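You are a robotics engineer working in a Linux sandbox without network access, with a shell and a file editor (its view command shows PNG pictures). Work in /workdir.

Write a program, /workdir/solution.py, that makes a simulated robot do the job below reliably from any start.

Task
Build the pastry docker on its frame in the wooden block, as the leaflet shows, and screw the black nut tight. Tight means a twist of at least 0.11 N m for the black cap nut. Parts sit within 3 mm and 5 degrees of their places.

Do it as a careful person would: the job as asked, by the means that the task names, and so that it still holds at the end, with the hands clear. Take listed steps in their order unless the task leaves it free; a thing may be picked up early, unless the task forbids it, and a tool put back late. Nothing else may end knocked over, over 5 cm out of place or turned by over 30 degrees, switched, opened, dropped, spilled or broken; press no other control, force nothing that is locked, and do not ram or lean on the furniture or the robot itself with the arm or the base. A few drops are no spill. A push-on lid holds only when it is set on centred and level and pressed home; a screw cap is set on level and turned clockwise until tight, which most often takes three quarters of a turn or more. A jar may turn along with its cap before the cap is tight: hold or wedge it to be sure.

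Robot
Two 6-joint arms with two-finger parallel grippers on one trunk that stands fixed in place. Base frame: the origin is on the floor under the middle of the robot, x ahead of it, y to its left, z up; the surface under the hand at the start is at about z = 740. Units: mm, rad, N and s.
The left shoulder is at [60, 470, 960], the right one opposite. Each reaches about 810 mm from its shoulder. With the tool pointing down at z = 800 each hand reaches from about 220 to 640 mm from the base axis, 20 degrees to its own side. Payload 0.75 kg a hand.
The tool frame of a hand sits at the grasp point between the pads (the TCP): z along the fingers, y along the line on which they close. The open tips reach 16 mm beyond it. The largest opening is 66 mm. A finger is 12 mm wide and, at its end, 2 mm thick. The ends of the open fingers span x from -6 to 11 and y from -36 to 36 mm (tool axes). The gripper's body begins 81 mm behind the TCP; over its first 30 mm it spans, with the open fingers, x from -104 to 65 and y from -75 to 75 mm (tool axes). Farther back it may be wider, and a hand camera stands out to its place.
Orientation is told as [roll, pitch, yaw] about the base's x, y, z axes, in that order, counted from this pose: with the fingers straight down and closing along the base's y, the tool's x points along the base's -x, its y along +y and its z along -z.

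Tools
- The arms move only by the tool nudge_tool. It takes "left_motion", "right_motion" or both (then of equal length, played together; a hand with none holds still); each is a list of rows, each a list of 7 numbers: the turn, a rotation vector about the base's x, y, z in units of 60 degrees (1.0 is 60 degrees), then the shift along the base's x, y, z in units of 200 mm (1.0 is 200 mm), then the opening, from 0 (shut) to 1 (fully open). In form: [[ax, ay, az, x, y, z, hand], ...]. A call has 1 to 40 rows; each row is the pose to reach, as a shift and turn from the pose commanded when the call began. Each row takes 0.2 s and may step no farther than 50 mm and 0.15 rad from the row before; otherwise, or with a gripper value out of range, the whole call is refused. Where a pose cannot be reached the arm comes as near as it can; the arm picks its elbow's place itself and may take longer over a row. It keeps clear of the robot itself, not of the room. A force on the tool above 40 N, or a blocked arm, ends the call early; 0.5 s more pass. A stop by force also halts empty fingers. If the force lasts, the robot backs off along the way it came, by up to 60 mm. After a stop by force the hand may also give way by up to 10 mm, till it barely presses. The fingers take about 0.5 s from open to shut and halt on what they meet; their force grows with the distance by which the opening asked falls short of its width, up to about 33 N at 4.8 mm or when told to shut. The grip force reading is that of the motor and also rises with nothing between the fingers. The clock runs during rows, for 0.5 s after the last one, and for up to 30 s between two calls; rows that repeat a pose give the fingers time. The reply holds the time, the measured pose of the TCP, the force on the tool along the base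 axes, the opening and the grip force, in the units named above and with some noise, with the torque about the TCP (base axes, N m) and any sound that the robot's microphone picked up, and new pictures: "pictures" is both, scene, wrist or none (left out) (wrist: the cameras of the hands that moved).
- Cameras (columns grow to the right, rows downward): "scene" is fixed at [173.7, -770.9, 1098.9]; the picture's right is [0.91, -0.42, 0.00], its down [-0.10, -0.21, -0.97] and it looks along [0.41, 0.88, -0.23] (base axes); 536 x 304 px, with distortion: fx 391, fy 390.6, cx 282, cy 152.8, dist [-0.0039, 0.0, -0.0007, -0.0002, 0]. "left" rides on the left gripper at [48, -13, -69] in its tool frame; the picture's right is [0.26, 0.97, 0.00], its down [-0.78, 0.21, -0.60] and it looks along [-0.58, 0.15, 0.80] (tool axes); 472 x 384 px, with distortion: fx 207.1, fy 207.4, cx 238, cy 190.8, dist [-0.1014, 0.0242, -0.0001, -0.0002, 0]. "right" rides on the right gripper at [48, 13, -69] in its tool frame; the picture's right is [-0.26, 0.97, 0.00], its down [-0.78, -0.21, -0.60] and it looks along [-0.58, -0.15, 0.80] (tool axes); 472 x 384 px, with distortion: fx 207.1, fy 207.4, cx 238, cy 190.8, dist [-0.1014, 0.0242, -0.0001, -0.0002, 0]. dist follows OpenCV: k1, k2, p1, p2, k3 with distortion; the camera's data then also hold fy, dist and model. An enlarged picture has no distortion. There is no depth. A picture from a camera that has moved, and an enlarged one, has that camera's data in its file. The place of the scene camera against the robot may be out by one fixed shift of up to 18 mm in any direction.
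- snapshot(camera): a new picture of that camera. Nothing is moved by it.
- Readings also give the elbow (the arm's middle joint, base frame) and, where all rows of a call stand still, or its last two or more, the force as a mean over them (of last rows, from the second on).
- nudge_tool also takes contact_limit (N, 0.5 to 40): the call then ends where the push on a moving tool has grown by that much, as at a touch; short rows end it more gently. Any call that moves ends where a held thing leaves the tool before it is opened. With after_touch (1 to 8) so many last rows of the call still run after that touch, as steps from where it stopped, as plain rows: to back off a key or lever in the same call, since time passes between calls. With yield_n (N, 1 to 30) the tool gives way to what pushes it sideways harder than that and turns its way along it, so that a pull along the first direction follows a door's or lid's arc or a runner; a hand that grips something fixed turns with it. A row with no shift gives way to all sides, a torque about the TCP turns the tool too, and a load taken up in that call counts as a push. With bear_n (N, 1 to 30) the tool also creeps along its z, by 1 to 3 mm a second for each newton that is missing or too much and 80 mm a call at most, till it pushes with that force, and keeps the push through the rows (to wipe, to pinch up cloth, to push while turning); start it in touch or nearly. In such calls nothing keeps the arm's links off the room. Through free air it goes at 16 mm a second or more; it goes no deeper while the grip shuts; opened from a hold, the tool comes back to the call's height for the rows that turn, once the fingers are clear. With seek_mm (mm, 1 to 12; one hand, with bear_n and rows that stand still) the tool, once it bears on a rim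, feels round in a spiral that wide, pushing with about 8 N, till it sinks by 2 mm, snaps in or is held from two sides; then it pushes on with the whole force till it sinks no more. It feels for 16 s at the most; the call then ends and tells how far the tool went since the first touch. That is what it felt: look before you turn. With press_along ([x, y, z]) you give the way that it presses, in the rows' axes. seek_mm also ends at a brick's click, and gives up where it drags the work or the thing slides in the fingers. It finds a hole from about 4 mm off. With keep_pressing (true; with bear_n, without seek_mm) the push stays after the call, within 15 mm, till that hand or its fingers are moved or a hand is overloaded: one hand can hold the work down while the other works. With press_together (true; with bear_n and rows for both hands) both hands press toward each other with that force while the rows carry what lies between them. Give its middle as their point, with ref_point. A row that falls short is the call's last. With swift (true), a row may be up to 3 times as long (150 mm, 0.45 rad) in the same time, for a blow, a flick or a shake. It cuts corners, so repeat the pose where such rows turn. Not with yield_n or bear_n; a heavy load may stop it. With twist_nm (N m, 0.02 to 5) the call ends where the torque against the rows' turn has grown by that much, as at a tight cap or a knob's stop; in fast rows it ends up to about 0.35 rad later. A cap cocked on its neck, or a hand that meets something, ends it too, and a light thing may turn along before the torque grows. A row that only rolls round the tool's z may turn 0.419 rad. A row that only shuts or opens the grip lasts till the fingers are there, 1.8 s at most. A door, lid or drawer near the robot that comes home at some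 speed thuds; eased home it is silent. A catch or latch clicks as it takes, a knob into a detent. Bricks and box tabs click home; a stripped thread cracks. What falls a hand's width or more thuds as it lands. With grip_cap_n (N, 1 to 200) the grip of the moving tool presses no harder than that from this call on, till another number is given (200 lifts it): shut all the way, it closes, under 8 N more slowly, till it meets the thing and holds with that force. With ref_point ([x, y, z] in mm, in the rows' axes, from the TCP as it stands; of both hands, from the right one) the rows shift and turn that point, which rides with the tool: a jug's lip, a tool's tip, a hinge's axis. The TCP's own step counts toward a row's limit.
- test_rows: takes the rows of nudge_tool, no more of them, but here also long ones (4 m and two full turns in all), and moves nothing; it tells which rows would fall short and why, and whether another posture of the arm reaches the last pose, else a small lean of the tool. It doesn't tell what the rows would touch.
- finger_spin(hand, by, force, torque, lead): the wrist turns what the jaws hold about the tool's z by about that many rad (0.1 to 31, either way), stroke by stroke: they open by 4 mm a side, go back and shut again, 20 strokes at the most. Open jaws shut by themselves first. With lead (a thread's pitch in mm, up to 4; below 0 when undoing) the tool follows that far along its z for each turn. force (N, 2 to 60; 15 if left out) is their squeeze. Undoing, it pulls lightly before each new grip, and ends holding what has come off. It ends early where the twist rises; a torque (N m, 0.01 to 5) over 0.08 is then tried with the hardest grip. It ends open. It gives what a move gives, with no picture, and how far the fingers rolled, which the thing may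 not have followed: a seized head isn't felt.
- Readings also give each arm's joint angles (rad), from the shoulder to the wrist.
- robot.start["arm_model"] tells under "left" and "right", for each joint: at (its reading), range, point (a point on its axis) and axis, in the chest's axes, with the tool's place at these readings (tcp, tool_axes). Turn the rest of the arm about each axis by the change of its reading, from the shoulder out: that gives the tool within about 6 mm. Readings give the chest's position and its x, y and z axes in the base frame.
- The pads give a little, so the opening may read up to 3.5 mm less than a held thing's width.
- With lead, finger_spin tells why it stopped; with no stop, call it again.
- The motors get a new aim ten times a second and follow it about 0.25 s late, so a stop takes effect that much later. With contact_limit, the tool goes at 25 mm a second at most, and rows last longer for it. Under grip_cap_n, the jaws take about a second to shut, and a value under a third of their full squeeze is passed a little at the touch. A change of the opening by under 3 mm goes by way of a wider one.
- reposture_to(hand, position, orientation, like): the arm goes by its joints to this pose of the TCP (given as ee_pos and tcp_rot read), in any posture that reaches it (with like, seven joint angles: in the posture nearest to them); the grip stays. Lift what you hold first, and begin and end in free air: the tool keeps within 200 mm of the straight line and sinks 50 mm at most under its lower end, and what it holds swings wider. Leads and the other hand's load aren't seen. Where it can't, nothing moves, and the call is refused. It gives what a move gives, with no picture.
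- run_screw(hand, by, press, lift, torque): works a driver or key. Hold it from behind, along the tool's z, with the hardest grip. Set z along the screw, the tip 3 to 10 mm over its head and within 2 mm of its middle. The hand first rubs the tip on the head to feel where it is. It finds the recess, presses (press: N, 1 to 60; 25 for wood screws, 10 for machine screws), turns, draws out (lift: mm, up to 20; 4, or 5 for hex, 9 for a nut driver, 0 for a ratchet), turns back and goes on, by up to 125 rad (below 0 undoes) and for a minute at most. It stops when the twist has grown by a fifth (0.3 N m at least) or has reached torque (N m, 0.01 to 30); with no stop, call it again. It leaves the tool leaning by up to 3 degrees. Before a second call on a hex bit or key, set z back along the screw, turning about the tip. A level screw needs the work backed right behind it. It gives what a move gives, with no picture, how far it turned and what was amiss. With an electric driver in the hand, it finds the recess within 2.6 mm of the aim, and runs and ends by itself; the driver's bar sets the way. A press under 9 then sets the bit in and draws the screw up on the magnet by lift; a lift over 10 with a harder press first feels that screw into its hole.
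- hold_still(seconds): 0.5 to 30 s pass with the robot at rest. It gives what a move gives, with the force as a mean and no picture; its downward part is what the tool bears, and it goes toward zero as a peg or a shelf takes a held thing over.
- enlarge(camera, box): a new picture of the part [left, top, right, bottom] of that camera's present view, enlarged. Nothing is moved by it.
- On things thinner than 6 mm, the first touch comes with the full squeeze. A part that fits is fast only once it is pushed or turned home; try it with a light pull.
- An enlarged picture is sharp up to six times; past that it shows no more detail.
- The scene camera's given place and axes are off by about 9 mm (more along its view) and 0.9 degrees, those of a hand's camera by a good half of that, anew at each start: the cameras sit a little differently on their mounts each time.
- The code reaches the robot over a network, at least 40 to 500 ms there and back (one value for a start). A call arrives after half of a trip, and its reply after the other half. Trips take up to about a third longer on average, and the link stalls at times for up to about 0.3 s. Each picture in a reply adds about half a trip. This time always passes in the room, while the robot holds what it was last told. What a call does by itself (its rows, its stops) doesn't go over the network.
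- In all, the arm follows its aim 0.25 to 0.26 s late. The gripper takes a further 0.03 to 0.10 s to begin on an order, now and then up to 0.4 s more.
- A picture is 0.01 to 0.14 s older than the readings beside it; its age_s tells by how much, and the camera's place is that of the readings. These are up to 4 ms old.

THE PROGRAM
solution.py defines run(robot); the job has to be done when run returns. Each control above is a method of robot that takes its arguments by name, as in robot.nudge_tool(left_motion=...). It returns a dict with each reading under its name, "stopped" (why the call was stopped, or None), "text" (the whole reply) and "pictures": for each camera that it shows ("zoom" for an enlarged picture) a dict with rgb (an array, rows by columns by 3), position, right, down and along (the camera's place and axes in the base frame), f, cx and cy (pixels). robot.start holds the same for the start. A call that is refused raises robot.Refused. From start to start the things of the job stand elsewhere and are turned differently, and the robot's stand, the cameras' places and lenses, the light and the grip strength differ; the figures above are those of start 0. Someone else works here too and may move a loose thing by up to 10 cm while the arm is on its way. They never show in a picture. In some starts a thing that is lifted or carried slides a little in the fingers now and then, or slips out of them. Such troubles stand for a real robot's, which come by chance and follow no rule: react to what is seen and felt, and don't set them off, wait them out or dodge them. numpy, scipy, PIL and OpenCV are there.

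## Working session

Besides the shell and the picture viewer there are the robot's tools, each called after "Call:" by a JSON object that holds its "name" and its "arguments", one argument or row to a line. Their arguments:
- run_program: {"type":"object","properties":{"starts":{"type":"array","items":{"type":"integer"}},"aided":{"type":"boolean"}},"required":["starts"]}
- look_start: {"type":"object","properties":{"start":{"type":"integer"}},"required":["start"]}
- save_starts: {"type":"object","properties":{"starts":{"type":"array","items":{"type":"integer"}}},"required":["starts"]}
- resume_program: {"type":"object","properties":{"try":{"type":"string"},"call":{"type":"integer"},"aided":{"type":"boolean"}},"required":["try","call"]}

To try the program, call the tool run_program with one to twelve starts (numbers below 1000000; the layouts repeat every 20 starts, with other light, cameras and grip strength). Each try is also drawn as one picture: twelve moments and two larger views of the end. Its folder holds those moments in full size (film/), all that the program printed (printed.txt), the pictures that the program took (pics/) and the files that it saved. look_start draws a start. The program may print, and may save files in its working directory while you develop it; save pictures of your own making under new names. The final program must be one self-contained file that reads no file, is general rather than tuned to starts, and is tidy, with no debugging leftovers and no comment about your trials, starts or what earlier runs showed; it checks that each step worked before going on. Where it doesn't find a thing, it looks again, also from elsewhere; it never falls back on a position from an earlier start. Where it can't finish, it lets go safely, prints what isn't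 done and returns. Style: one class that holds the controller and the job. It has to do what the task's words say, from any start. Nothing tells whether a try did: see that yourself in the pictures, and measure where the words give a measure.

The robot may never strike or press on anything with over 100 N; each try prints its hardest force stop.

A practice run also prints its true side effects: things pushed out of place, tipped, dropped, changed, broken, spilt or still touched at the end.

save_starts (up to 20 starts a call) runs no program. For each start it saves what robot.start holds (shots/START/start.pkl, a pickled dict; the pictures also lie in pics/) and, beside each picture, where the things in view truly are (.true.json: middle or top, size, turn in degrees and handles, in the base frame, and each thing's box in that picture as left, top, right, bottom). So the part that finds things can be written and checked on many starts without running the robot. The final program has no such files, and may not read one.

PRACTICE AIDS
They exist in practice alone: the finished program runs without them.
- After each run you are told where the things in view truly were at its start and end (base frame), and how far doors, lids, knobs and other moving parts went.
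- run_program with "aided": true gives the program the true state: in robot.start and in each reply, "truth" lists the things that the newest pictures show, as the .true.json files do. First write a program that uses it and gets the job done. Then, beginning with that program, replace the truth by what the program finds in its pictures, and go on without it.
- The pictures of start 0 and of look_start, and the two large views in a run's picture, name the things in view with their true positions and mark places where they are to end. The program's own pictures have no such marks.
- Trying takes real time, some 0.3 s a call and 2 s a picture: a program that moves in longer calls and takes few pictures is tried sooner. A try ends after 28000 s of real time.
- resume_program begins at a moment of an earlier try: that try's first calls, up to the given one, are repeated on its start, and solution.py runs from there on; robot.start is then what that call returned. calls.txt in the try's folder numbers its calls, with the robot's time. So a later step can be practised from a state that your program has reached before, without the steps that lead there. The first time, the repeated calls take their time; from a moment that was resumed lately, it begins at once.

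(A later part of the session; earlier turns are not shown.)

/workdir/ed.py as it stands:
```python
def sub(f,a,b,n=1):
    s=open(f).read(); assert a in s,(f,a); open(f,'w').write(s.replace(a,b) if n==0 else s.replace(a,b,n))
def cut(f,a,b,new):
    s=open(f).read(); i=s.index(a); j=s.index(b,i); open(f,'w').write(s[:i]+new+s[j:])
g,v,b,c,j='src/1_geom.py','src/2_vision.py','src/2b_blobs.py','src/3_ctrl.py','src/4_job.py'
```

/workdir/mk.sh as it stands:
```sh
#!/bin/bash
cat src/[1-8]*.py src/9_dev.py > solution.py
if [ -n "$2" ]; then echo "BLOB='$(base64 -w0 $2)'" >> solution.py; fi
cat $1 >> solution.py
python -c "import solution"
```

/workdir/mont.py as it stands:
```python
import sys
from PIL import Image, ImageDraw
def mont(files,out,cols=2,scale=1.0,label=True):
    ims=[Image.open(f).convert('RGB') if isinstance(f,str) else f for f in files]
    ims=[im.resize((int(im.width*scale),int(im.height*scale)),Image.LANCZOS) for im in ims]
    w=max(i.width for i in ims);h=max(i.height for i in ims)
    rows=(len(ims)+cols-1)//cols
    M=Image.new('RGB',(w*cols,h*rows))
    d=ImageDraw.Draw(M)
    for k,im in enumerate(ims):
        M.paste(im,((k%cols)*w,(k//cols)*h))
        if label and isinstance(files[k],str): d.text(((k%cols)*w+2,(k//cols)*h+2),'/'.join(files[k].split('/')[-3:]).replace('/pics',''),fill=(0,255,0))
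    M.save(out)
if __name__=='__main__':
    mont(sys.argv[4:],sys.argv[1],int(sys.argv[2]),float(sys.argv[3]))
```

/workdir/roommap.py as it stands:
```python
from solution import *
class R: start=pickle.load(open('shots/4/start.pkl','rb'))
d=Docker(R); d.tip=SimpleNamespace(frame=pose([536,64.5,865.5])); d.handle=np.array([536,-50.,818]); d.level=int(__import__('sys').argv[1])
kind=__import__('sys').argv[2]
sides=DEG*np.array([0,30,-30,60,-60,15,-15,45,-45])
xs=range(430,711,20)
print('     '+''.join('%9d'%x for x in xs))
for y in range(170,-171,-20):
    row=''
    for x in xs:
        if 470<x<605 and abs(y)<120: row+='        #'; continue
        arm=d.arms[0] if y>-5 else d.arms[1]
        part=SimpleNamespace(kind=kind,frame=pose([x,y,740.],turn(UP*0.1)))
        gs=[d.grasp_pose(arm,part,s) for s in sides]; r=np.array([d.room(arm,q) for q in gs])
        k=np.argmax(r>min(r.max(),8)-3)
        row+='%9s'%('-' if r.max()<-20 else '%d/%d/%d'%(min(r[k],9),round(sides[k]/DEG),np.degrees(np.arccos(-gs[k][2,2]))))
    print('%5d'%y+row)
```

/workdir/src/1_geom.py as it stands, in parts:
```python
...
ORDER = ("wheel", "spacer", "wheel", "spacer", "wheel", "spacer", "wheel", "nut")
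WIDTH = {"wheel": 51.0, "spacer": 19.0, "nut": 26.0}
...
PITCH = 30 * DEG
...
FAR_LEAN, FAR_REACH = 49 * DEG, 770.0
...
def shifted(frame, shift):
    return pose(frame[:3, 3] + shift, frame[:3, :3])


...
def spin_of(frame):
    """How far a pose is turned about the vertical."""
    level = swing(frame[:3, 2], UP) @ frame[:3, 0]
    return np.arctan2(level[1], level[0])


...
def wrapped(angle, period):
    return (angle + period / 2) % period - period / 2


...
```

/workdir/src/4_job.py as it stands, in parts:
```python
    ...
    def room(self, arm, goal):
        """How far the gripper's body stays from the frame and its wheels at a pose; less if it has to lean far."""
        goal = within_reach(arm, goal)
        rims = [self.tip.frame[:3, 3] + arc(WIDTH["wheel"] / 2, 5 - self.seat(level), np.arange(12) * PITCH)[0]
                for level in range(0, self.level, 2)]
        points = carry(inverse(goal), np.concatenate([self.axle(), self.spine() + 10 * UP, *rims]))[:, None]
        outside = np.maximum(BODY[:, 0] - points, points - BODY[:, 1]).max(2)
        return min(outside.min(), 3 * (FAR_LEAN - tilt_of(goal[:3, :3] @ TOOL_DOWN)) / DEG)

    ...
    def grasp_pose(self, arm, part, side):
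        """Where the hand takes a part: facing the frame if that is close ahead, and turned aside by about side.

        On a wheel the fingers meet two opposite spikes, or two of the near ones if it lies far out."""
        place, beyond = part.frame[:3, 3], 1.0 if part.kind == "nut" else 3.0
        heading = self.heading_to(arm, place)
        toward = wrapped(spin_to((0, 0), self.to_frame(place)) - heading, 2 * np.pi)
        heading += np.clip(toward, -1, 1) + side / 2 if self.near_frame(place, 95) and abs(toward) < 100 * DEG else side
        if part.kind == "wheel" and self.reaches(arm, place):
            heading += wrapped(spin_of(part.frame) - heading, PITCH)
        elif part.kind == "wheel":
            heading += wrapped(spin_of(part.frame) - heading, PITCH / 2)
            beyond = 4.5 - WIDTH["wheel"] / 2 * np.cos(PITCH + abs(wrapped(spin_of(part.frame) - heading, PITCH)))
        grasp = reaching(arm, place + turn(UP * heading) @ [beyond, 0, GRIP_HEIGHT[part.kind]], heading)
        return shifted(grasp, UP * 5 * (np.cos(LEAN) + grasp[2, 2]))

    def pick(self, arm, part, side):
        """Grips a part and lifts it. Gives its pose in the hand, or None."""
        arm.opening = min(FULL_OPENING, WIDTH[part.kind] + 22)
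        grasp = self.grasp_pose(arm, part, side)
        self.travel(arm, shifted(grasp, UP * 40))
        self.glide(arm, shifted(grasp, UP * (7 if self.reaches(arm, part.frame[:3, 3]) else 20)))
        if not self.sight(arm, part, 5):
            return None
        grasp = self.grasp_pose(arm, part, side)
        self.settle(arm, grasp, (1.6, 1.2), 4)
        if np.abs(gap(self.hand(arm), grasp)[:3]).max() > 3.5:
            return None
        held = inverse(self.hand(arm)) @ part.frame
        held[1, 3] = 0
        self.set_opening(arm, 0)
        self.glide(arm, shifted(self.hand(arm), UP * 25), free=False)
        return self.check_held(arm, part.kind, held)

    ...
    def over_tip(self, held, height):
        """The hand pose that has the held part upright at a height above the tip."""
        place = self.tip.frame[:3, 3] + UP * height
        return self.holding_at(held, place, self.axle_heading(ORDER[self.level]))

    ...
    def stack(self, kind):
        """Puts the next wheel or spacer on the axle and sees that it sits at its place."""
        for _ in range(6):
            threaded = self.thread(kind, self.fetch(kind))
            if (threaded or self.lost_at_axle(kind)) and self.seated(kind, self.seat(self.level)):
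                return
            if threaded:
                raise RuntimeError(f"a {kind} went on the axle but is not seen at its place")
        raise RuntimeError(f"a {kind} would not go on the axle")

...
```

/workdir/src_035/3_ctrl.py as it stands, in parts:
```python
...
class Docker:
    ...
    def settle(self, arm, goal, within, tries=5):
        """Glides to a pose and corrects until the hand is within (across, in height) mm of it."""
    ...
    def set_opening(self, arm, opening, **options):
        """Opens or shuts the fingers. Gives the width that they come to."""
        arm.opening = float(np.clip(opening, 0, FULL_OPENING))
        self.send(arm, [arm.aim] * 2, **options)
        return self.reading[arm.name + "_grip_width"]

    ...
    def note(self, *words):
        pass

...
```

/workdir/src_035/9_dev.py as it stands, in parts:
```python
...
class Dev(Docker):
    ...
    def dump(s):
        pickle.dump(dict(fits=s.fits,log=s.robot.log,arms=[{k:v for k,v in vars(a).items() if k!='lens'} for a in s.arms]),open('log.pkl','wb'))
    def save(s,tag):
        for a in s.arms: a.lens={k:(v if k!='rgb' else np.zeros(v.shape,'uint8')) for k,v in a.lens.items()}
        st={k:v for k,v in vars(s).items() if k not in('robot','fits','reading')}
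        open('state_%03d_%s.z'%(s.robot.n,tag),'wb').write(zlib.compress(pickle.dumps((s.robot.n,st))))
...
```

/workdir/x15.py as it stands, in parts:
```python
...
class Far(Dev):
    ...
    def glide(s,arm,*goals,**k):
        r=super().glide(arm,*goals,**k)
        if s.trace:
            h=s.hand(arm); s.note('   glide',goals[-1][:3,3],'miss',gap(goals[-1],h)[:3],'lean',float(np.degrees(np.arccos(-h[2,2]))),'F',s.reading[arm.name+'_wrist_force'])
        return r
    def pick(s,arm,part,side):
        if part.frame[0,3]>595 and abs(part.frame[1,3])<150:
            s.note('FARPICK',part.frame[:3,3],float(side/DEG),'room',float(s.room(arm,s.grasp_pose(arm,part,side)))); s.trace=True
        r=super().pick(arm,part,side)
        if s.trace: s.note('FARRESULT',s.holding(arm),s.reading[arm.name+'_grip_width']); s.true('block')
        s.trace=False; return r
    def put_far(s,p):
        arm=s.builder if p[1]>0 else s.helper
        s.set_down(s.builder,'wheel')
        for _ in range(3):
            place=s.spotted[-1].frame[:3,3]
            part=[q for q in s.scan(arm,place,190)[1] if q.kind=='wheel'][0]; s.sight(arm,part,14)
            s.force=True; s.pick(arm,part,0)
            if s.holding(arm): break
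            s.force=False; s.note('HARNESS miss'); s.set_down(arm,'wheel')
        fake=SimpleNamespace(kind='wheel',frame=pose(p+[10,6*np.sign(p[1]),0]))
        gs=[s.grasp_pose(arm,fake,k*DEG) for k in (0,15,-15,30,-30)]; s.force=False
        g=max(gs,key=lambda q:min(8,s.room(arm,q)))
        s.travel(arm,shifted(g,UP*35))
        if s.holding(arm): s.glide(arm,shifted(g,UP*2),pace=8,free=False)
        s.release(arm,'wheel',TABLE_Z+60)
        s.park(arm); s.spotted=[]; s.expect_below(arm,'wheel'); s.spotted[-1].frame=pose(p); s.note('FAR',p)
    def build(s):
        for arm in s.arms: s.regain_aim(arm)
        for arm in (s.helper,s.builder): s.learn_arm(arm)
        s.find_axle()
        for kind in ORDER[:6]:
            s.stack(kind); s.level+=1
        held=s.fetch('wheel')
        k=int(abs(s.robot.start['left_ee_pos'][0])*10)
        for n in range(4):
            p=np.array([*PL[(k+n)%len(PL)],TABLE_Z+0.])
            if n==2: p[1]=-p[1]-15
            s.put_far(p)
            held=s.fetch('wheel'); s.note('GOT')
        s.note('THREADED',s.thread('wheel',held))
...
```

```bash
cd /workdir; for d in runs/038*; do echo $d; grep -E "FAR|GOT|STOPPED|out of reach|HARNESS|THREADED|TRUE wooden" $d/log.txt | cut -c1-130 | head -40; done
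```

```text
runs/038_start3
  [290] STOPPED nudge_tool stopped in row 3 (left hand): the held thing left the tool; the commanded pose is now the measured one
[291 530s] HARNESS miss
[303 550s] HARNESS miss
  [318] STOPPED nudge_tool stopped in row 6 (left hand): the held thing left the tool; the commanded pose is now the measured one
[322 587s] FAR [712. 140. 740.]
[327 597s] FARPICK [691.59  70.5  742.41] -15.0 room -0.0
[334 610s] FARRESULT True 36.4
[334 610s]    TRUE wooden assembly block [536.0, 0.0, 783.0] tilt 0 yaw -90.0
[348 640s] GOT
[367 685s] FAR [625.  70. 740.]
[370 690s] FARPICK [636.03  77.78 741.71] -45.0 room 13.5
[377 704s] FARRESULT True 26.0
[377 704s]    TRUE wooden assembly block [533.0, -1.0, 783.0] tilt 0 yaw -89.0
[391 732s] GOT
[406 769s] HARNESS miss
[424 806s] FAR [692. -83. 740.]
[427 812s] FARPICK [705.41 -94.97 741.04] 0.0 room 9.0
[434 825s] FARRESULT True 36.3
[434 825s]    TRUE wooden assembly block [533.0, -1.0, 783.0] tilt 0 yaw -89.0
[450 864s] GOT
  [464] STOPPED nudge_tool stopped in row 3 (left hand): the held thing left the tool; the commanded pose is now the measured one
[465 893s] HARNESS miss
[482 929s] FAR [660.  75. 740.]
[485 935s] FARPICK [669.95  79.15 741.45] -15.0 room 19.19
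[492 948s] FARRESULT True 36.2
[492 948s]    TRUE wooden assembly block [533.0, -1.0, 783.0] tilt 0 yaw -89.0
[506 976s] GOT
[518 996s] THREADED True
runs/038_start84
  [104] STOPPED nudge_tool stopped in row 12 (left hand): the held thing left the tool; the commanded pose is now the measured one
[111 179s] FARPICK [606.29 140.17 741.06] 0.0 room 15.38
[120 194s] FARRESULT True 17.2
[120 194s]    TRUE wooden assembly block [536.0, 1.0, 783.0] tilt 0 yaw -90.0
  [213] STOPPED nudge_tool stopped in row 9 (right hand): the held thing left the tool; the commanded pose is now the measured one
  [317] STOPPED nudge_tool stopped in row 4 (right hand): the held thing left the tool; the commanded pose is now the measured one
  [332] STOPPED nudge_tool stopped in row 22 (right hand): the held thing left the tool; the commanded pose is now the measured on
[375 661s] FAR [650. 110. 740.]
[378 667s] FARPICK [662.52 115.03 741.68] -15.0 room 10.2
[385 682s] FARRESULT False 66.0
[385 682s]    TRUE wooden assembly block [536.0, 0.0, 783.0] tilt 0 yaw -90.0
```

```bash
cd /workdir; sed -n '/\[378 /,$p' runs/038_start84/log.txt | cut -c1-170 | head -32; echo; sed -n '/\[284 /,/\[304 /p' runs/038_start3/log.txt | grep -v calib | cut -c1-150 | head -40
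```

```text
[378 667s] seen wheel [662.54 115.08 741.67] axis [-0.03 -0.13] score 0.72
[378 667s]    TRUE spiked wheel [651.0, 108.0, 745.0] tilt 0 yaw -15.0
[378 667s] calibration [-0.    0.05 -0.31 -2.04 -1.59  0.79  0.09 -0.13  0.03] rms 0.61
[378 667s] FARPICK [662.52 115.03 741.68] -15.0 room 10.2
[379 674s]    glide [650.1  127.48 784.9 ] miss [-0.17  0.64 -0.69] lean 29.18 F [-5.2, 3.2, 1.3]
[380 675s]    glide [650.1  127.48 764.9 ] miss [ 0.66  0.79 -1.72] lean 29.02 F [-5.7, 2.0, 1.1]
[381 675s] seen wheel [661.73 114.45 742.09] axis [-0.11 -0.14] score 0.7
[381 675s]    TRUE spiked wheel [651.0, 108.0, 745.0] tilt 0 yaw -15.0
[381 675s] calibration [ 0.    0.03 -0.26 -1.99 -1.61  0.74  0.09 -0.14  0.03] rms 0.62
[382 678s]    glide [649.17 126.85 745.24] miss [ 1.02 -0.53  0.49] lean 29.42 F [-2.5, 2.1, 2.2]
[382 678s] settle [-1.02  0.53 -0.49] [-0.04 -0.07 -0.09]
[385 682s]    glide [649.31 124.27 770.34] miss [-0.51 -0.77 -3.75] lean 29.32 F [6.7, -3.3, -2.5]
[385 682s] FARRESULT False 66.0
[385 682s]    TRUE wooden assembly block [536.0, 0.0, 783.0] tilt 0 yaw -90.0
[389 689s] scan [('wheel', [655.0, 38.0])]
[391 693s] scan [('wheel', [657.0, 37.0])]
[392 693s] seen wheel [659.63  36.   741.95] axis [-0.  0.] score 0.68
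[392 693s]    TRUE spiked wheel [648.0, 29.0, 745.0] tilt 0 yaw 49.0
[392 693s] calibration [-0.    0.03 -0.26 -1.99 -1.61  0.74  0.09 -0.14  0.03] rms 0.62

[284 516s] seen wheel [365.69  -1.55 741.99] axis [-0.01  0.11] score 0.57
[284 516s]    TRUE spiked wheel [371.0, 0.0, 745.0] tilt 0 yaw -57.0
[287 523s] seen wheel [365.67  -1.54 741.74] axis [-0.04 -0.  ] score 0.61
[287 523s]    TRUE spiked wheel [371.0, 0.0, 745.0] tilt 0 yaw -57.0
[288 526s] settle [-0.9   1.24 -0.6 ] [ 0.26  0.17 -0.09]
  [290] STOPPED nudge_tool stopped in row 3 (left hand): the held thing left the tool; the commanded pose is now the measured one
  [290] nudge_tool: stopped in row 3 (left hand): the held thing left the tool; the commanded pose is now the measured one
[291 530s] HARNESS miss
[295 536s] scan [('wheel', [367.0, -18.0])]
[296 536s] seen wheel [370.15 -21.35 740.52] axis [-0.3   0.01] score 0.58
[296 536s]    TRUE spiked wheel [375.0, -18.0, 745.0] tilt 0 yaw -145.0
[299 543s] seen wheel [369.37 -19.87 741.68] axis [-0.04  0.03] score 0.6
[299 543s]    TRUE spiked wheel [375.0, -18.0, 745.0] tilt 0 yaw -145.0
[300 545s] settle [ 0.54 -0.4   0.1 ] [-0.12 -0.29 -0.09]
[303 550s] HARNESS miss
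[307 555s] scan [('wheel', [372.0, -32.0])]
[308 555s] seen wheel [375.42 -35.61 740.35] axis [-0.26 -0.08] score 0.55
[308 555s]    TRUE spiked wheel [380.0, -32.0, 745.0] tilt 0 yaw -143.0
[311 562s] seen wheel [374.78 -33.98 742.2 ] axis [-0.08  0.  ] score 0.62
[311 562s]    TRUE spiked wheel [380.0, -32.0, 745.0] tilt 0 yaw -143.0
[312 564s] settle [-0.73  2.2  -2.14] [ 0.3  -0.05 -0.16]
[313 566s] settle [-0.34  1.25  0.16] [ 0.45 -0.06 -0.17]
[316 568s] seen wheel [375.34 -26.86 756.73] axis [ 17.49 -24.9 ] score 0.2
[316 568s]    TRUE spiked wheel [381.0, -34.0, 766.0] tilt 1 yaw -161.0
  [318] STOPPED nudge_tool stopped in row 6 (left hand): the held thing left the tool; the commanded pose is now the measured one
  [318] nudge_tool: stopped in row 6 (left hand): the held thing left the tool; the commanded pose is now the measured one
[322 587s] FAR [712. 140. 740.]
[324 593s] scan [('wheel', [689.0, 72.0])]
[326 597s] scan [('wheel', [689.0, 71.0])]
[327 597s] seen wheel [691.61  70.51 742.42] axis [-0.12 -0.02] score 0.58
[327 597s]    TRUE spiked wheel [697.0, 73.0, 745.0] tilt 0 yaw 62.0
[327 597s] FARPICK [691.59  70.5  742.41] -15.0 room -0.0
[328 603s]    glide [681.68  79.71 786.7 ] miss [ 0.79 -0.45  1.97] lean 49.02 F [-4.4, 1.8, 2.0]
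[329 604s]    glide [681.68  79.71 766.7 ] miss [ 0.59 -0.35  0.67] lean 49.16 F [-4.1, 2.2, 1.8]
[330 604s] seen wheel [691.09  69.8  743.08] axis [-0.11 -0.01] score 0.57
[330 604s]    TRUE spiked wheel [697.0, 73.0, 745.0] tilt 0 yaw 62.0
[331 607s]    glide [680.96  79.28 746.74] miss [ 0.56 -0.3   0.98] lean 48.92 F [-1.4, 1.2, 1.3]
[331 607s] settle [-0.56  0.3  -0.98] [0.2  0.39 0.03]
[333 610s]    glide [681.96  79.18 772.85] miss [-1.09  1.06 -5.36] lean 48.03 F [5.2, -3.2, -2.8]
[334 610s] seen wheel [691.79  69.76 761.47] axis [ 0.1  -0.44] score 0.42
```

```bash
cd /workdir; python - <<'E'
from ed import *
sub(j,'''            beyond = 4.5 - WIDTH["wheel"] / 2 * np.cos(PITCH + abs(wrapped(spin_of(part.frame) - heading, PITCH)))
''','''            beyond -= WIDTH["wheel"] / 2 * np.cos(2 * PITCH - abs(wrapped(spin_of(part.frame) - heading, PITCH)))
''')
sub(j,"or two of the near ones if it lies far out","or a nearer pair if it lies far out")
sub('x15.py',"s.force=True; s.pick(arm,part,0)\n","s.force=True; s.pick(arm,part,0); s.note('HARNESS width',s.reading[arm.name+'_grip_width'])\n")
sub('x15.py',"for kind in ORDER[:6]:","for kind in ORDER[:STACK]:")
sub('x15.py',"range(4):\n            p=","range(6):\n            p=")
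sub('x15.py',"PL=[","STACK=2\nPL=[")
E
./mk.sh x15.py; python roommap.py 6 wheel | cut -c1-5,87-140 | sed -n 1,16p
```

```text
           610      630      650      670      690      710
  170   9/0/24   9/0/24   9/0/24   9/0/25   9/0/30   9/0/36
  150   7/0/24   9/0/24   9/0/26   9/0/27   9/0/33   9/0/39
  130 8/-30/24 9/-30/26   6/0/25   9/0/30   9/0/36   9/0/42
  110 9/-60/41 4/-30/29 9/-30/31 9/-30/38   5/0/40   5/0/47
   90-7/-30/27 9/-30/34 9/-30/43 9/-15/42 9/-15/42-12/-15/5
   70 0/-30/30 4/-30/38-4/-15/38 5/-15/47   1/0/46        -
   50-8/-30/34-4/-30/43 -17/0/37 -15/0/43 -18/0/56        -
   30-18/-30/39-13/-30/52 -19/0/41 -18/0/50        -       
   10-17/30/45-19/-15/45        - -18/0/64        -        
  -10-16/30/43-19/15/41 -8/15/51        -        -        -
  -30-16/30/39-10/30/48 -5/15/44 -19/0/55        -        -
  -50-14/15/28-12/30/42 -8/15/39  2/15/47 -16/0/64        -
  -70  4/45/41 -4/30/37  4/30/47  5/15/42  -1/0/49        -
  -90 -7/30/30  3/30/33  9/30/42  9/15/38   9/0/43-15/-15/5
 -110  0/30/26  9/30/34  9/30/37   5/0/34   9/0/40 9/-15/45
```

Call:
{"name": "run_program", "arguments": {
  "starts": [84,6],
  "aided": true
}}

```text
start 84: the program ran to its end; ended at 537 s after 268 calls; force stops 0; side effects: none; picture: runs/039_start84/film.png
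truly, at the start (base frame, mm): spiked wheel middle [507.0, 217.0, 754.0], turned -94.0 degrees; red spacer middle [627.0, -182.0, 754.0], turned -90.0 degrees; spiked wheel middle [512.0, -192.0, 754.0], turned -78.0 degrees; red spacer middle [619.0, 205.0, 754.0], turned -94.0 degrees; spiked wheel middle [620.0, 292.0, 754.0], turned -74.0 degrees; red spacer middle [507.0, -280.0, 754.0], turned -90.0 degrees; spiked wheel middle [617.0, -272.0, 754.0], turned -83.0 degrees; black cap nut middle [515.0, 305.0, 757.0], turned -94.0 degrees; docker frame middle [536.0, -13.0, 817.0], turned -90.0 degrees; yellow cutting board middle [567.0, -232.0, 744.0], turned -90.0 degrees; wooden assembly block middle [536.0, 0.0, 783.0], turned -90.0 degrees; yellow cutting board middle [567.0, 253.0, 744.0], turned -94.0 degrees
truly, at the end (base frame, mm): spiked wheel middle [535.0, 66.0, 789.0], turned -120.0 degrees; red spacer middle [627.0, -182.0, 754.0], turned -90.0 degrees; spiked wheel middle [512.0, -192.0, 754.0], turned -78.0 degrees; red spacer middle [535.0, 66.0, 799.0], turned -129.0 degrees; spiked wheel middle [690.0, 70.0, 745.0], turned -120.0 degrees; red spacer middle [507.0, -280.0, 754.0], turned -90.0 degrees; spiked wheel middle [617.0, -272.0, 754.0], turned -83.0 degrees; yellow cutting board middle [567.0, 253.0, 744.0], turned -94.0 degrees; yellow cutting board middle [567.0, -232.0, 744.0], turned -90.0 degrees; docker frame middle [534.0, -13.0, 817.0], turned -91.0 degrees; wooden assembly block middle [535.0, 1.0, 783.0], turned -91.0 degrees
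Not done: a wheel lies under the frame or too far behind it, where the hand has no room. Still to fit: wheel, spacer, wheel, spacer, wheel, nut.

start 6: the program ran to its end; ended at 872 s after 415 calls; force stops 0; side effects: none; picture: runs/039_start6/film.png
truly, at the start (base frame, mm): spiked wheel middle [509.0, 213.0, 754.0], turned -89.0 degrees; red spacer middle [626.0, -200.0, 754.0], turned -90.0 degrees; spiked wheel middle [511.0, -210.0, 754.0], turned -78.0 degrees; red spacer middle [622.0, 211.0, 754.0], turned -89.0 degrees; spiked wheel middle [615.0, 298.0, 754.0], turned -69.0 degrees; red spacer middle [506.0, -298.0, 754.0], turned -90.0 degrees; spiked wheel middle [616.0, -290.0, 754.0], turned -83.0 degrees; black cap nut middle [510.0, 301.0, 757.0], turned -89.0 degrees; docker frame middle [536.0, -13.0, 817.0], turned -90.0 degrees; wooden assembly block middle [536.0, 0.0, 783.0], turned -90.0 degrees; yellow cutting board middle [566.0, -250.0, 744.0], turned -90.0 degrees; yellow cutting board middle [566.0, 255.0, 744.0], turned -89.0 degrees
truly, at the end (base frame, mm): spiked wheel middle [531.0, 65.0, 789.0], turned -120.0 degrees; red spacer middle [626.0, -200.0, 754.0], turned -90.0 degrees; spiked wheel middle [511.0, -210.0, 754.0], turned -78.0 degrees; red spacer middle [531.0, 65.0, 799.0], turned -136.0 degrees; spiked wheel middle [491.0, 61.0, 773.0], turned -93.0 degrees; red spacer middle [506.0, -298.0, 754.0], turned -90.0 degrees; spiked wheel middle [616.0, -290.0, 754.0], turned -83.0 degrees; yellow cutting board middle [566.0, 255.0, 744.0], turned -89.0 degrees; yellow cutting board middle [566.0, -250.0, 744.0], turned -90.0 degrees; docker frame middle [534.0, -14.0, 817.0],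 turned -88.0 degrees; wooden assembly block middle [533.0, 0.0, 783.0], turned -88.0 degrees
The docker is built and its nut is tight.
```

```bash
cd /workdir; for d in runs/039*; do echo $d; grep -E "FARP|FARR|STOPPED|out of reach|HARNESS|THREADED" $d/log.txt | cut -c1-100 | head -40; done
```

```text
runs/039_start6
[115 214s] HARNESS width 43.9
[123 239s] FARPICK [700.79  76.62 743.74] 0.0 room -12.0
[130 253s] FARRESULT True 44.0
[158 311s] HARNESS width 43.9
[166 334s] FARPICK [665.74  87.43 742.37] -15.0 room 8.19
[175 352s] FARRESULT True 43.8
[206 418s] HARNESS width 44.1
[214 444s] FARPICK [ 718.96 -123.54  742.54] 0.0 room 6.0
[221 458s] FARRESULT True 43.7
[250 524s] HARNESS width 43.6
[258 545s] FARPICK [643.2  102.87 741.58] 0.0 room 6.32
[265 560s] FARRESULT False 65.8
[270 568s] FARPICK [642.43 102.88 741.97] 0.0 room 6.01
[277 583s] FARRESULT False 65.4
[282 590s] FARPICK [642.9  102.63 741.63] -15.0 room 19.76
[289 606s] FARRESULT False 65.5
[294 613s] FARPICK [642.68 102.99 741.94] -30.0 room 29.97
[304 631s] FARRESULT True 36.3
  [333] STOPPED nudge_tool stopped in row 3 (left hand): the held thing left the tool; the commanded
[334 694s] HARNESS width 0.1
[334 694s] HARNESS miss
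[346 715s] HARNESS width 44.0
  [347] STOPPED nudge_tool stopped in row 7 (left hand): the held thing left the tool; the commanded
[382 792s] HARNESS width 43.8
[390 815s] FARPICK [660.2  117.83 740.46] 0.0 room 12.27
[397 830s] FARRESULT True 43.8
  [412] STOPPED nudge_tool stopped in row 12 (left hand): the held thing left the tool; the commande
[413 864s] THREADED False
runs/039_start84
[123 213s] HARNESS width 43.9
[131 237s] FARPICK [659.72 116.97 740.87] 0.0 room 11.86
[139 251s] FARRESULT True 43.7
[168 306s] HARNESS width 43.8
[176 330s] FARPICK [715.22 147.5  741.58] 0.0 room 22.5
[183 343s] FARRESULT True 43.8
[213 406s] HARNESS width 43.8
[221 427s] FARPICK [638.34 -90.68 741.04] 45.0 room 13.31
[228 440s] FARRESULT True 36.2
[259 503s] HARNESS width 43.8
```

```bash
cd /workdir; sed -n '/\[258 545s\] FARP/,/\[265 560s\] FARR/p;/\[282 590s\] FARP/,/\[289 606s\] FARR/p' runs/039_start6/log.txt | grep -v calib | cut -c1-140; tail -4 runs/039_start84/log.txt | cut -c1-120; ls runs/039_start6/fit_26[0-9]* runs/039_start6/fit_28[0-9]*
```

```text
[258 545s] FARPICK [643.2  102.87 741.58] 0.0 room 6.32
[259 552s]    glide [630.1  110.24 784.66] miss [0.54 0.   2.19] lean 26.17 F [0.8, -0.4, 2.1]
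[260 553s]    glide [630.1  110.24 764.66] miss [-0.52 -0.28 -0.08] lean 25.89 F [-1.8, 1.8, 1.1]
[261 553s] seen wheel [642.06 103.22 742.3 ] axis [-0.01 -0.16] score 0.65
[261 553s]    TRUE spiked wheel [635.0, 102.0, 745.0] tilt 0 yaw -104.0
[262 556s]    glide [628.97 110.56 745.9 ] miss [ 1.88 -0.83  5.66] lean 26.21 F [-3.5, 3.2, 4.6]
[262 556s] settle [-1.88  0.83 -5.66] [ 0.57  0.49 -0.05]
[263 558s]    glide [628.97 110.56 745.9 ] miss [ 2.34 -0.18  4.33] lean 25.98 F [-3.5, 2.7, 3.3]
[263 558s] settle [-2.34  0.18 -4.33] [ 0.48  0.28 -0.57]
[264 559s]    glide [628.97 110.56 745.9 ] miss [ 2.78 -0.52  4.06] lean 26.21 F [3.9, -0.5, 3.5]
[264 559s] settle [-2.78  0.52 -4.06] [ 0.57  0.49 -0.28]
[265 560s]    glide [628.97 110.56 745.9 ] miss [ 2.65 -0.26  4.13] lean 25.97 F [-1.4, 0.9, 4.0]
[265 560s] settle [-2.65  0.26 -4.13] [ 0.38  0.33 -0.22]
[265 560s] FARRESULT False 65.8
[282 590s] FARPICK [642.9  102.63 741.63] -15.0 room 19.76
[283 597s]    glide [635.93 109.46 784.8 ] miss [-1.7   0.28 -3.46] lean 28.04 F [0.8, 0.1, 1.3]
[284 598s]    glide [635.93 109.46 764.8 ] miss [-3.5   1.7  -9.61] lean 27.36 F [-5.2, 2.6, 1.8]
[285 598s] seen wheel [642.05 102.72 743.23] axis [-0.06 -0.14] score 0.64
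[285 598s]    TRUE spiked wheel [635.0, 102.0, 745.0] tilt 0 yaw -104.0
[286 601s]    glide [634.99 109.58 746.42] miss [ 3.4  -0.04  4.  ] lean 28.24 F [-3.7, 3.1, 4.8]
[286 601s] settle [-3.4   0.04 -4.  ] [-0.02  0.35 -0.02]
[287 603s]    glide [634.99 109.58 746.42] miss [ 4.11 -0.77  3.3 ] lean 28.94 F [4.1, -1.3, 2.9]
[287 603s] settle [-4.11  0.77 -3.3 ] [ 0.6   0.73 -0.42]
[288 604s]    glide [634.99 109.58 746.42] miss [ 2.67 -0.22  3.75] lean 28.65 F [7.5, -2.3, 0.2]
[288 604s] settle [-2.67  0.22 -3.75] [ 0.33  0.58 -0.13]
[289 606s]    glide [634.99 109.58 746.42] miss [ 2.37 -0.22  3.95] lean 28.65 F [2.2, 0.7, 4.6]
[289 606s] settle [-2.37  0.22 -3.95] [ 0.33  0.58 -0.13]
[289 606s] FARRESULT False 65.5
[266 529s] scan [('wheel', [698.0, 78.0])]
[267 529s] seen wheel [701.03  77.13 742.1 ] axis [ 0.01 -0.24] score 0.72
[267 529s]    TRUE spiked wheel [690.0, 70.0, 745.0] tilt 0 yaw -120.0
[267 529s] calibration [-0.    0.16 -0.55 -1.94 -1.4   0.83  0.03 -0.15  0.04] rms 0.7
runs/039_start6/fit_261_wheel.jpg
runs/039_start6/fit_282_wheel.jpg
runs/039_start6/fit_285_wheel.jpg
```

```bash
cd /workdir; P=runs/039_start6; python mont.py /tmp/m.png 3 0.9 $P/fit_261_wheel.jpg $P/fit_285_wheel.jpg $(ls $P/pics/*_left.png | awk -F/ '{n=$NF+0; if(n>275 && n<300) print}' | head -1); sed -n '/\[294 613s\] FARP/,/FARR/p' $P/log.txt | grep -E "glide|seen" | cut -c1-130
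```

```text
[295 620s]    glide [635.01 115.92 785.2 ] miss [-3.29  0.57 -6.12] lean 29.69 F [-4.3, -0.1, 0.8]
[296 621s]    glide [635.01 115.92 765.2 ] miss [-1.76  0.46 -5.2 ] lean 29.9 F [-7.5, 2.6, 0.3]
[297 621s] seen wheel [641.85 102.37 742.82] axis [-0.27 -0.21] score 0.6
[298 624s]    glide [633.79 115.51 745.38] miss [1.07 1.24 0.81] lean 30.5 F [0.6, 0.7, 1.2]
[299 626s]    glide [633.79 115.51 745.38] miss [1.24 1.55 0.09] lean 30.39 F [-1.8, 2.0, 2.5]
[300 627s]    glide [633.79 115.51 745.38] miss [ 1.25  1.55 -0.  ] lean 30.39 F [7.4, -2.5, -2.5]
[301 628s]    glide [633.79 115.51 745.38] miss [1.26 1.56 0.1 ] lean 30.39 F [3.7, -0.1, -2.9]
[303 631s]    glide [630.74 111.11 770.86] miss [-4.95 -1.6  -5.71] lean 29.99 F [1.9, -0.2, -1.7]
[304 631s] seen wheel [633.92  95.62 761.58] axis [1.03 0.3 ] score 0.57
```

View /tmp/m.png

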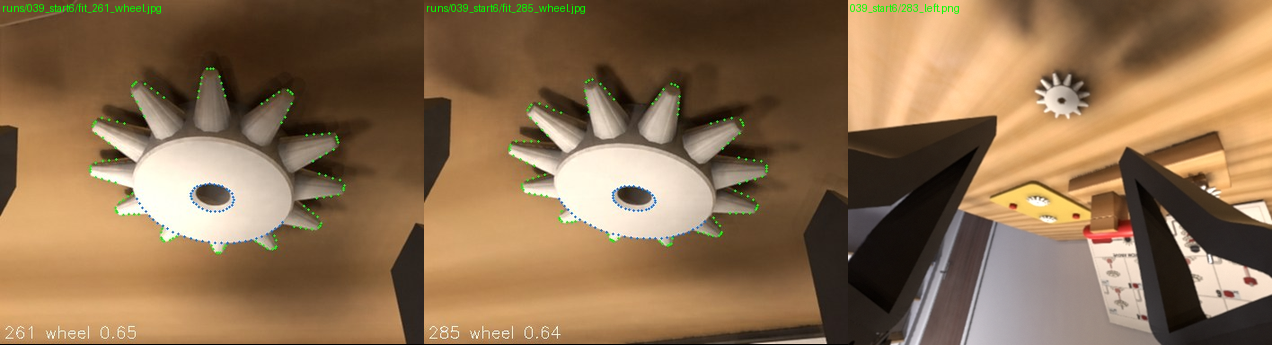

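```bash
cd /workdir; cat x11.py; python - <<'E'
from PIL import Image
im=Image.open('runs/039_start6/film.png'); print(im.size)
im.crop((150,740,560,960)).resize((1025,550),Image.LANCZOS).save('/tmp/m.png')
E
grep -h "TRUE spiked wheel" runs/*/log.txt | awk '{gsub(/[\[\],]/,""); if ($10>8 && $8<782) print $6,$7,$8,"tilt",$10}' | sort | uniq -c | head -20; ls runs/*/log.txt | wc -l
```

```text
class Clumsy(Dev):
    drops=0; careful=False
    def tip_up(s,arm,part):
        s.careful=True; s.note('TIP UP',part.kind,part.frame[:3,3],part.frame[:3,2]); super().tip_up(arm,part); s.careful=False
    def send(s,arm,aims,**o):
        kind=ORDER[min(s.level,7)]
        if s.careful or not s.holding(arm) or len(aims)<12 or len(aims)>38 or o or s.drops>=6 or np.linalg.norm(gap(aims[0],aims[-1])[:2])<60 or s.rng.random()>dict(wheel=.2,spacer=.4,nut=.7)[kind] or (s.drops>=4 and kind!='nut'):
            return super().send(arm,aims,**o)
        s.drops+=1; k=int(s.rng.integers(5,len(aims))); tilt=kind!='wheel' and s.rng.random()<.6 and aims[k][2,3]<880
        aims=list(aims[:k+1])
        if tilt: aims+=[aims[-1]@pose(0,turn([0,-.12*i,0])) for i in range(1,5)]; aims=[a if i<=k else shifted(a,UP*8*(i-k)) for i,a in enumerate(aims)]
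        rows=[[*(gap(arm.aim,a)[3:]/(60*DEG)),*(gap(arm.aim,a)[:3]/200),0.] for a in aims]
        for r in rows[-3+2*tilt:]: r[-1]=min(1.,(WIDTH[kind]+10)/66)
        s.take(s.robot.nudge_tool(**{arm.name+'_motion':np.array(rows[:40]).tolist()})); s.regain_aim(arm); s.set_opening(arm,0)
        s.note('DROP',kind,'tilted' if tilt else '',s.hand(arm)[:3,3]); return True
def run(robot):
    d=Clumsy(robot); d.rng=np.random.default_rng(int(abs(robot.start['left_ee_pos'][0])*10)+int(robot.start['pictures']['left']['rgb'].sum())%1000)
    try: d.run()
    finally: d.dump()
(1280, 1000)
      5 394.0 29.0 765.0 tilt 90
      2 415.0 31.0 765.0 tilt 94
      2 436.0 33.0 765.0 tilt 87
      2 519.0 174.0 754.0 tilt 180
      1 519.0 174.0 776.0 tilt 179
      1 524.0 133.0 765.0 tilt 180
      2 527.0 133.0 745.0 tilt 180
      1 547.0 133.0 764.0 tilt 179
      1 549.0 131.0 769.0 tilt 171
      2 550.0 131.0 745.0 tilt 180
      5 550.0 131.0 748.0 tilt 170
      1 683.0 40.0 745.0 tilt 180
74
```

View /tmp/m.png

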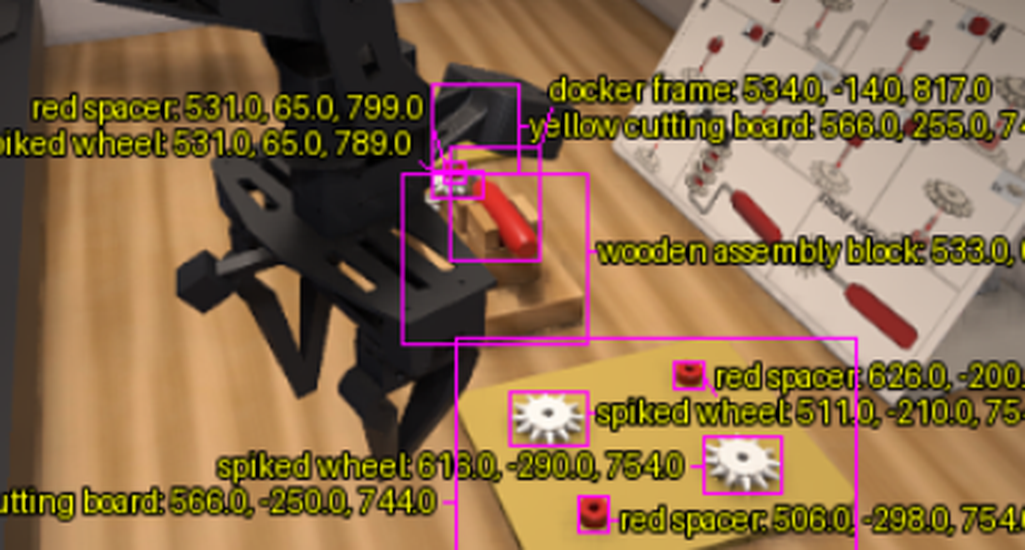

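```bash
cd /workdir; python - <<'E'
from ed import *
sub(j,"3 * (FAR_LEAN - tilt_of","2 * (FAR_LEAN - tilt_of")
sub(j,'''        grasp = self.grasp_pose(arm, part, side)
        self.settle(arm, grasp, (1.6, 1.2), 4)''','''        grasp = self.grasp_pose(arm, part, side)
        self.settle(arm, grasp, (1.6, 1.2), 4)''')
E
cat > x16.py <<'E'
class Clumsy(Dev):
    drops=None; pending=False
    def hover(s,held):
        kind=ORDER[s.level]; arm=s.builder
        s.drops=s.drops or {}
        if kind!='wheel' or s.drops.get(s.level,0)>=2: return super().hover(held)
        s.drops[s.level]=s.drops.get(s.level,0)+1
        a=s.rng.uniform(0,6.3); r=s.rng.uniform(2,14)
        s.glide(arm,shifted(s.over_tip(held,s.rng.uniform(10,40)),[r*np.cos(a),r*np.sin(a),0]))
        s.set_opening(arm,66.); s.note('DROP',s.level); s.pending=True
        raise KeyError
    def thread(s,kind,held):
        try: return super().thread(kind,held)
        except KeyError: return False
    def scan(s,arm,point,distance):
        r=super().scan(arm,point,distance)
        if s.pending:
            w=[t for t in s.robot.truth if 'wheel' in t['name'] and not(abs(t['centre'][2]-754)<1.5 and abs(t['centre'][1])>160) and not (t['centre'][2]>785 and t['tilt']%180<4)]
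            for t in w: s.note('LANDED',t['centre'],t['tilt']); s.pending=False
        return r
    def fetch(s,kind):
        n=s.robot.n; r=super().fetch(kind)
        if kind=='wheel' and s.drops and s.level in s.drops: s.note('RECOVERED',s.robot.n-n)
        return r
    def fit_nut(s): pass
def run(robot):
    d=Clumsy(robot); d.rng=np.random.default_rng(int(abs(robot.start['left_ee_pos'][0])*10)+int(robot.start['pictures']['left']['rgb'].sum())%1000)
    try: d.run()
    finally: d.dump()
E
./mk.sh x16.py; grep -l "tilt 90" runs/*/log.txt | xargs grep -l "wheel \[394" 
```

```text
runs/033_start12/log.txt
```

Call:
{"name": "run_program", "arguments": {
  "starts": [1,2,5,8,9,10],
  "aided": true
}}

```text
start 1: the program ran to its end; ended at 982 s after 443 calls; force stops 0; side effects: none; picture: runs/040_start1/film.png
truly, at the start (base frame, mm): spiked wheel middle [508.0, 210.0, 754.0], turned -90.0 degrees; red spacer middle [644.0, -209.0, 754.0], turned -101.0 degrees; spiked wheel middle [529.0, -197.0, 754.0], turned -89.0 degrees; red spacer middle [621.0, 205.0, 754.0], turned -90.0 degrees; spiked wheel middle [616.0, 292.0, 754.0], turned -70.0 degrees; red spacer middle [508.0, -283.0, 754.0], turned -101.0 degrees; spiked wheel middle [617.0, -296.0, 754.0], turned -94.0 degrees; black cap nut middle [511.0, 298.0, 757.0], turned -90.0 degrees; docker frame middle [536.0, -13.0, 817.0], turned -90.0 degrees; wooden assembly block middle [536.0, 0.0, 783.0], turned -90.0 degrees; yellow cutting board middle [566.0, 250.0, 744.0], turned -90.0 degrees
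truly, at the end (base frame, mm): spiked wheel middle [686.0, 186.0, 750.0], turned 151.0 degrees; red spacer middle [644.0, -209.0, 754.0], turned -101.0 degrees; spiked wheel middle [578.0, 55.0, 773.0], turned -105.0 degrees; spiked wheel middle [536.0, 64.0, 789.0], turned 33.0 degrees; red spacer middle [536.0, 64.0, 819.0], turned -65.0 degrees; spiked wheel middle [536.0, 65.0, 809.0], turned 5.0 degrees; black cap nut middle [511.0, 299.0, 757.0], turned -90.0 degrees; yellow cutting board middle [566.0, 250.0, 744.0], turned -90.0 degrees; yellow cutting board middle [575.0, -246.0, 744.0], turned -101.0 degrees; docker frame middle [536.0, -14.0, 817.0], turned -90.0 degrees
Not done: no wheel was found within reach. Still to fit: wheel, spacer, wheel, nut.

start 2: the program ran to its end; ended at 1056 s after 574 calls; force stops 1, the hardest at 43 N; side effects: none; picture: runs/040_start2/film.png
truly, at the start (base frame, mm): spiked wheel middle [513.0, 200.0, 754.0], turned -91.0 degrees; red spacer middle [626.0, -200.0, 754.0], turned -90.0 degrees; spiked wheel middle [511.0, -210.0, 754.0], turned -78.0 degrees; red spacer middle [626.0, 192.0, 754.0], turned -91.0 degrees; spiked wheel middle [623.0, 280.0, 754.0], turned -71.0 degrees; red spacer middle [506.0, -298.0, 754.0], turned -90.0 degrees; spiked wheel middle [616.0, -290.0, 754.0], turned -83.0 degrees; black cap nut middle [518.0, 288.0, 757.0], turned -91.0 degrees; docker frame middle [536.0, -13.0, 817.0], turned -90.0 degrees; yellow cutting board middle [566.0, -250.0, 744.0], turned -90.0 degrees; wooden assembly block middle [536.0, 0.0, 783.0], turned -90.0 degrees; yellow cutting board middle [572.0, 239.0, 744.0], turned -91.0 degrees
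truly, at the end (base frame, mm): spiked wheel middle [540.0, 60.0, 789.0], turned 119.0 degrees; red spacer middle [539.0, 60.0, 839.0], turned -61.0 degrees; spiked wheel middle [539.0, 61.0, 809.0], turned -90.0 degrees; spiked wheel middle [586.0, 26.0, 773.0], turned 39.0 degrees; spiked wheel middle [539.0, 60.0, 829.0], turned -59.0 degrees; black cap nut middle [526.0, 285.0, 757.0], turned -91.0 degrees; yellow cutting board middle [566.0, -250.0, 744.0], turned -90.0 degrees; yellow cutting board middle [579.0, 236.0, 744.0], turned -91.0 degrees; docker frame middle [538.0, -18.0, 817.0], turned -91.0 degrees; wooden assembly block middle [539.0, -4.0, 783.0], turned -91.0 degrees
Not done: no wheel was found within reach. Still to fit: wheel, nut.

start 5: the program ran to its end; ended at 1153 s after 589 calls; force stops 0; side effects: none; picture: runs/040_start5/film.png
truly, at the start (base frame, mm): spiked wheel middle [511.0, 197.0, 754.0], turned -89.0 degrees; red spacer middle [625.0, -182.0, 754.0], turned -85.0 degrees; spiked wheel middle [511.0, -202.0, 754.0], turned -73.0 degrees; red spacer middle [624.0, 195.0, 754.0], turned -89.0 degrees; spiked wheel middle [617.0, 282.0, 754.0], turned -69.0 degrees; red spacer middle [513.0, -290.0, 754.0], turned -85.0 degrees; spiked wheel middle [622.0, -273.0, 754.0], turned -78.0 degrees; black cap nut middle [512.0, 285.0, 757.0], turned -89.0 degrees; docker frame middle [536.0, -13.0, 817.0], turned -90.0 degrees; yellow cutting board middle [569.0, -237.0, 744.0], turned -85.0 degrees; wooden assembly block middle [536.0, 0.0, 783.0], turned -90.0 degrees; yellow cutting board middle [568.0, 238.0, 744.0], turned -89.0 degrees
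truly, at the end (base frame, mm): spiked wheel middle [208.0, 376.0, 745.0], turned -158.0 degrees; red spacer middle [625.0, -183.0, 754.0], turned -85.0 degrees; spiked wheel middle [520.0, 64.0, 789.0], turned -82.0 degrees; red spacer middle [520.0, 64.0, 799.0], turned -112.0 degrees; spiked wheel middle [521.0, 65.0, 809.0], turned 87.0 degrees; red spacer middle [521.0, 64.0, 819.0], turned -55.0 degrees; spiked wheel middle [691.0, 41.0, 745.0], turned -158.0 degrees; black cap nut middle [536.0, 263.0, 757.0], turned -88.0 degrees; yellow cutting board middle [569.0, -237.0, 744.0], turned -85.0 degrees; yellow cutting board middle [592.0, 218.0, 744.0], turned -88.0 degrees; docker frame middle [529.0, -13.0, 817.0], turned -84.0 degrees; wooden assembly block middle [527.0, 0.0, 783.0], turned -83.0 degrees
Not done: a wheel lies under the frame or too far behind it, where the hand has no room. Still to fit: wheel, spacer, wheel, nut.

start 8: the program ran to its end; ended at 892 s after 451 calls; force stops 0; side effects: none; picture: runs/040_start8/film.png
truly, at the start (base frame, mm): spiked wheel middle [508.0, 210.0, 754.0], turned -90.0 degrees; red spacer middle [653.0, -212.0, 754.0], turned -104.0 degrees; spiked wheel middle [539.0, -194.0, 754.0], turned -92.0 degrees; red spacer middle [621.0, 205.0, 754.0], turned -90.0 degrees; spiked wheel middle [616.0, 292.0, 754.0], turned -70.0 degrees; red spacer middle [513.0, -279.0, 754.0], turned -104.0 degrees; spiked wheel middle [622.0, -297.0, 754.0], turned -97.0 degrees; black cap nut middle [511.0, 298.0, 757.0], turned -90.0 degrees; docker frame middle [536.0, -13.0, 817.0], turned -90.0 degrees; yellow cutting board middle [583.0, -246.0, 744.0], turned -104.0 degrees; wooden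 assembly block middle [536.0, 0.0, 783.0], turned -90.0 degrees
truly, at the end (base frame, mm): spiked wheel middle [671.0, 4.0, 745.0], turned 21.0 degrees; red spacer middle [538.0, 64.0, 839.0], turned -75.0 degrees; spiked wheel middle [537.0, 65.0, 809.0], turned -122.0 degrees; red spacer middle [536.0, 65.0, 799.0], turned -126.0 degrees; spiked wheel middle [536.0, 65.0, 789.0], turned -90.0 degrees; spiked wheel middle [538.0, 64.0, 829.0], turned 90.0 degrees; black cap nut middle [511.0, 298.0, 757.0], turned -90.0 degrees; yellow cutting board middle [566.0, 250.0, 744.0], turned -90.0 degrees; yellow cutting board middle [583.0, -246.0, 744.0], turned -104.0 degrees; docker frame middle [536.0, -14.0, 817.0], turned -90.0 degrees; wooden assembly block middle [536.0, 0.0, 783.0], turned -90.0 degrees
Not done: no wheel was found within reach. Still to fit: wheel, nut.

start 9: the program ran to its end; ended at 850 s after 458 calls; force stops 0; side effects: none; picture: runs/040_start9/film.png
truly, at the start (base frame, mm): spiked wheel middle [509.0, 210.0, 754.0], turned -95.0 degrees; red spacer middle [633.0, -199.0, 754.0], turned -94.0 degrees; spiked wheel middle [518.0, -201.0, 754.0], turned -82.0 degrees; red spacer middle [621.0, 194.0, 754.0], turned -95.0 degrees; spiked wheel middle [624.0, 282.0, 754.0], turned -75.0 degrees; red spacer middle [507.0, -288.0, 754.0], turned -94.0 degrees; spiked wheel middle [617.0, -288.0, 754.0], turned -87.0 degrees; black cap nut middle [520.0, 297.0, 757.0], turned -95.0 degrees; docker frame middle [536.0, -13.0, 817.0], turned -90.0 degrees; wooden assembly block middle [536.0, 0.0, 783.0], turned -90.0 degrees; yellow cutting board middle [570.0, -244.0, 744.0], turned -94.0 degrees
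truly, at the end (base frame, mm): spiked wheel middle [536.0, 64.0, 789.0], turned 90.0 degrees; red spacer middle [537.0, 65.0, 839.0], turned -66.0 degrees; spiked wheel middle [537.0, 65.0, 809.0], turned -95.0 degrees; red spacer middle [537.0, 64.0, 799.0], turned -143.0 degrees; spiked wheel middle [536.0, 65.0, 829.0], turned 1.0 degrees; red spacer middle [536.0, 65.0, 819.0], turned -67.0 degrees; spiked wheel middle [216.0, 496.0, 745.0], turned 106.0 degrees; black cap nut middle [520.0, 297.0, 757.0], turned -95.0 degrees; yellow cutting board middle [570.0, -244.0, 744.0], turned -94.0 degrees; yellow cutting board middle [570.0, 244.0, 744.0], turned -95.0 degrees; docker frame middle [536.0, -14.0, 817.0], turned -90.0 degrees; wooden assembly block middle [536.0, 0.0, 783.0], turned -90.0 degrees
Not done: no wheel was found within reach. Still to fit: wheel, nut.

start 10: the program ran to its end; ended at 1406 s after 684 calls; force stops 0; side effects: none; picture: runs/040_start10/film.png
truly, at the start (base frame, mm): spiked wheel middle [507.0, 209.0, 754.0], turned -97.0 degrees; red spacer middle [632.0, -197.0, 754.0], turned -92.0 degrees; spiked wheel middle [517.0, -202.0, 754.0], turned -80.0 degrees; red spacer middle [618.0, 191.0, 754.0], turned -97.0 degrees; spiked wheel middle [623.0, 278.0, 754.0], turned -77.0 degrees; red spacer middle [508.0, -290.0, 754.0], turned -92.0 degrees; spiked wheel middle [618.0, -286.0, 754.0], turned -85.0 degrees; black cap nut middle [520.0, 296.0, 757.0], turned -97.0 degrees; docker frame middle [536.0, -13.0, 817.0], turned -90.0 degrees; wooden assembly block middle [536.0, 0.0, 783.0], turned -90.0 degrees; yellow cutting board middle [570.0, -244.0, 744.0], turned -92.0 degrees
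truly, at the end (base frame, mm): spiked wheel middle [536.0, 66.0, 789.0], turned 28.0 degrees; red spacer middle [537.0, 66.0, 839.0], turned -62.0 degrees; spiked wheel middle [537.0, 66.0, 809.0], turned -6.0 degrees; red spacer middle [537.0, 66.0, 799.0], turned -126.0 degrees; spiked wheel middle [537.0, 66.0, 829.0], turned 117.0 degrees; red spacer middle [537.0, 66.0, 819.0], turned -70.0 degrees; spiked wheel middle [538.0, 65.0, 849.0], turned -120.0 degrees; yellow cutting board middle [569.0, 243.0, 744.0], turned -97.0 degrees; yellow cutting board middle [569.0, -244.0, 744.0], turned -92.0 degrees; docker frame middle [536.0, -13.0, 817.0], turned -90.0 degrees; wooden assembly block middle [536.0, 0.0, 783.0], turned -90.0 degrees
The docker is built and its nut is tight.
```

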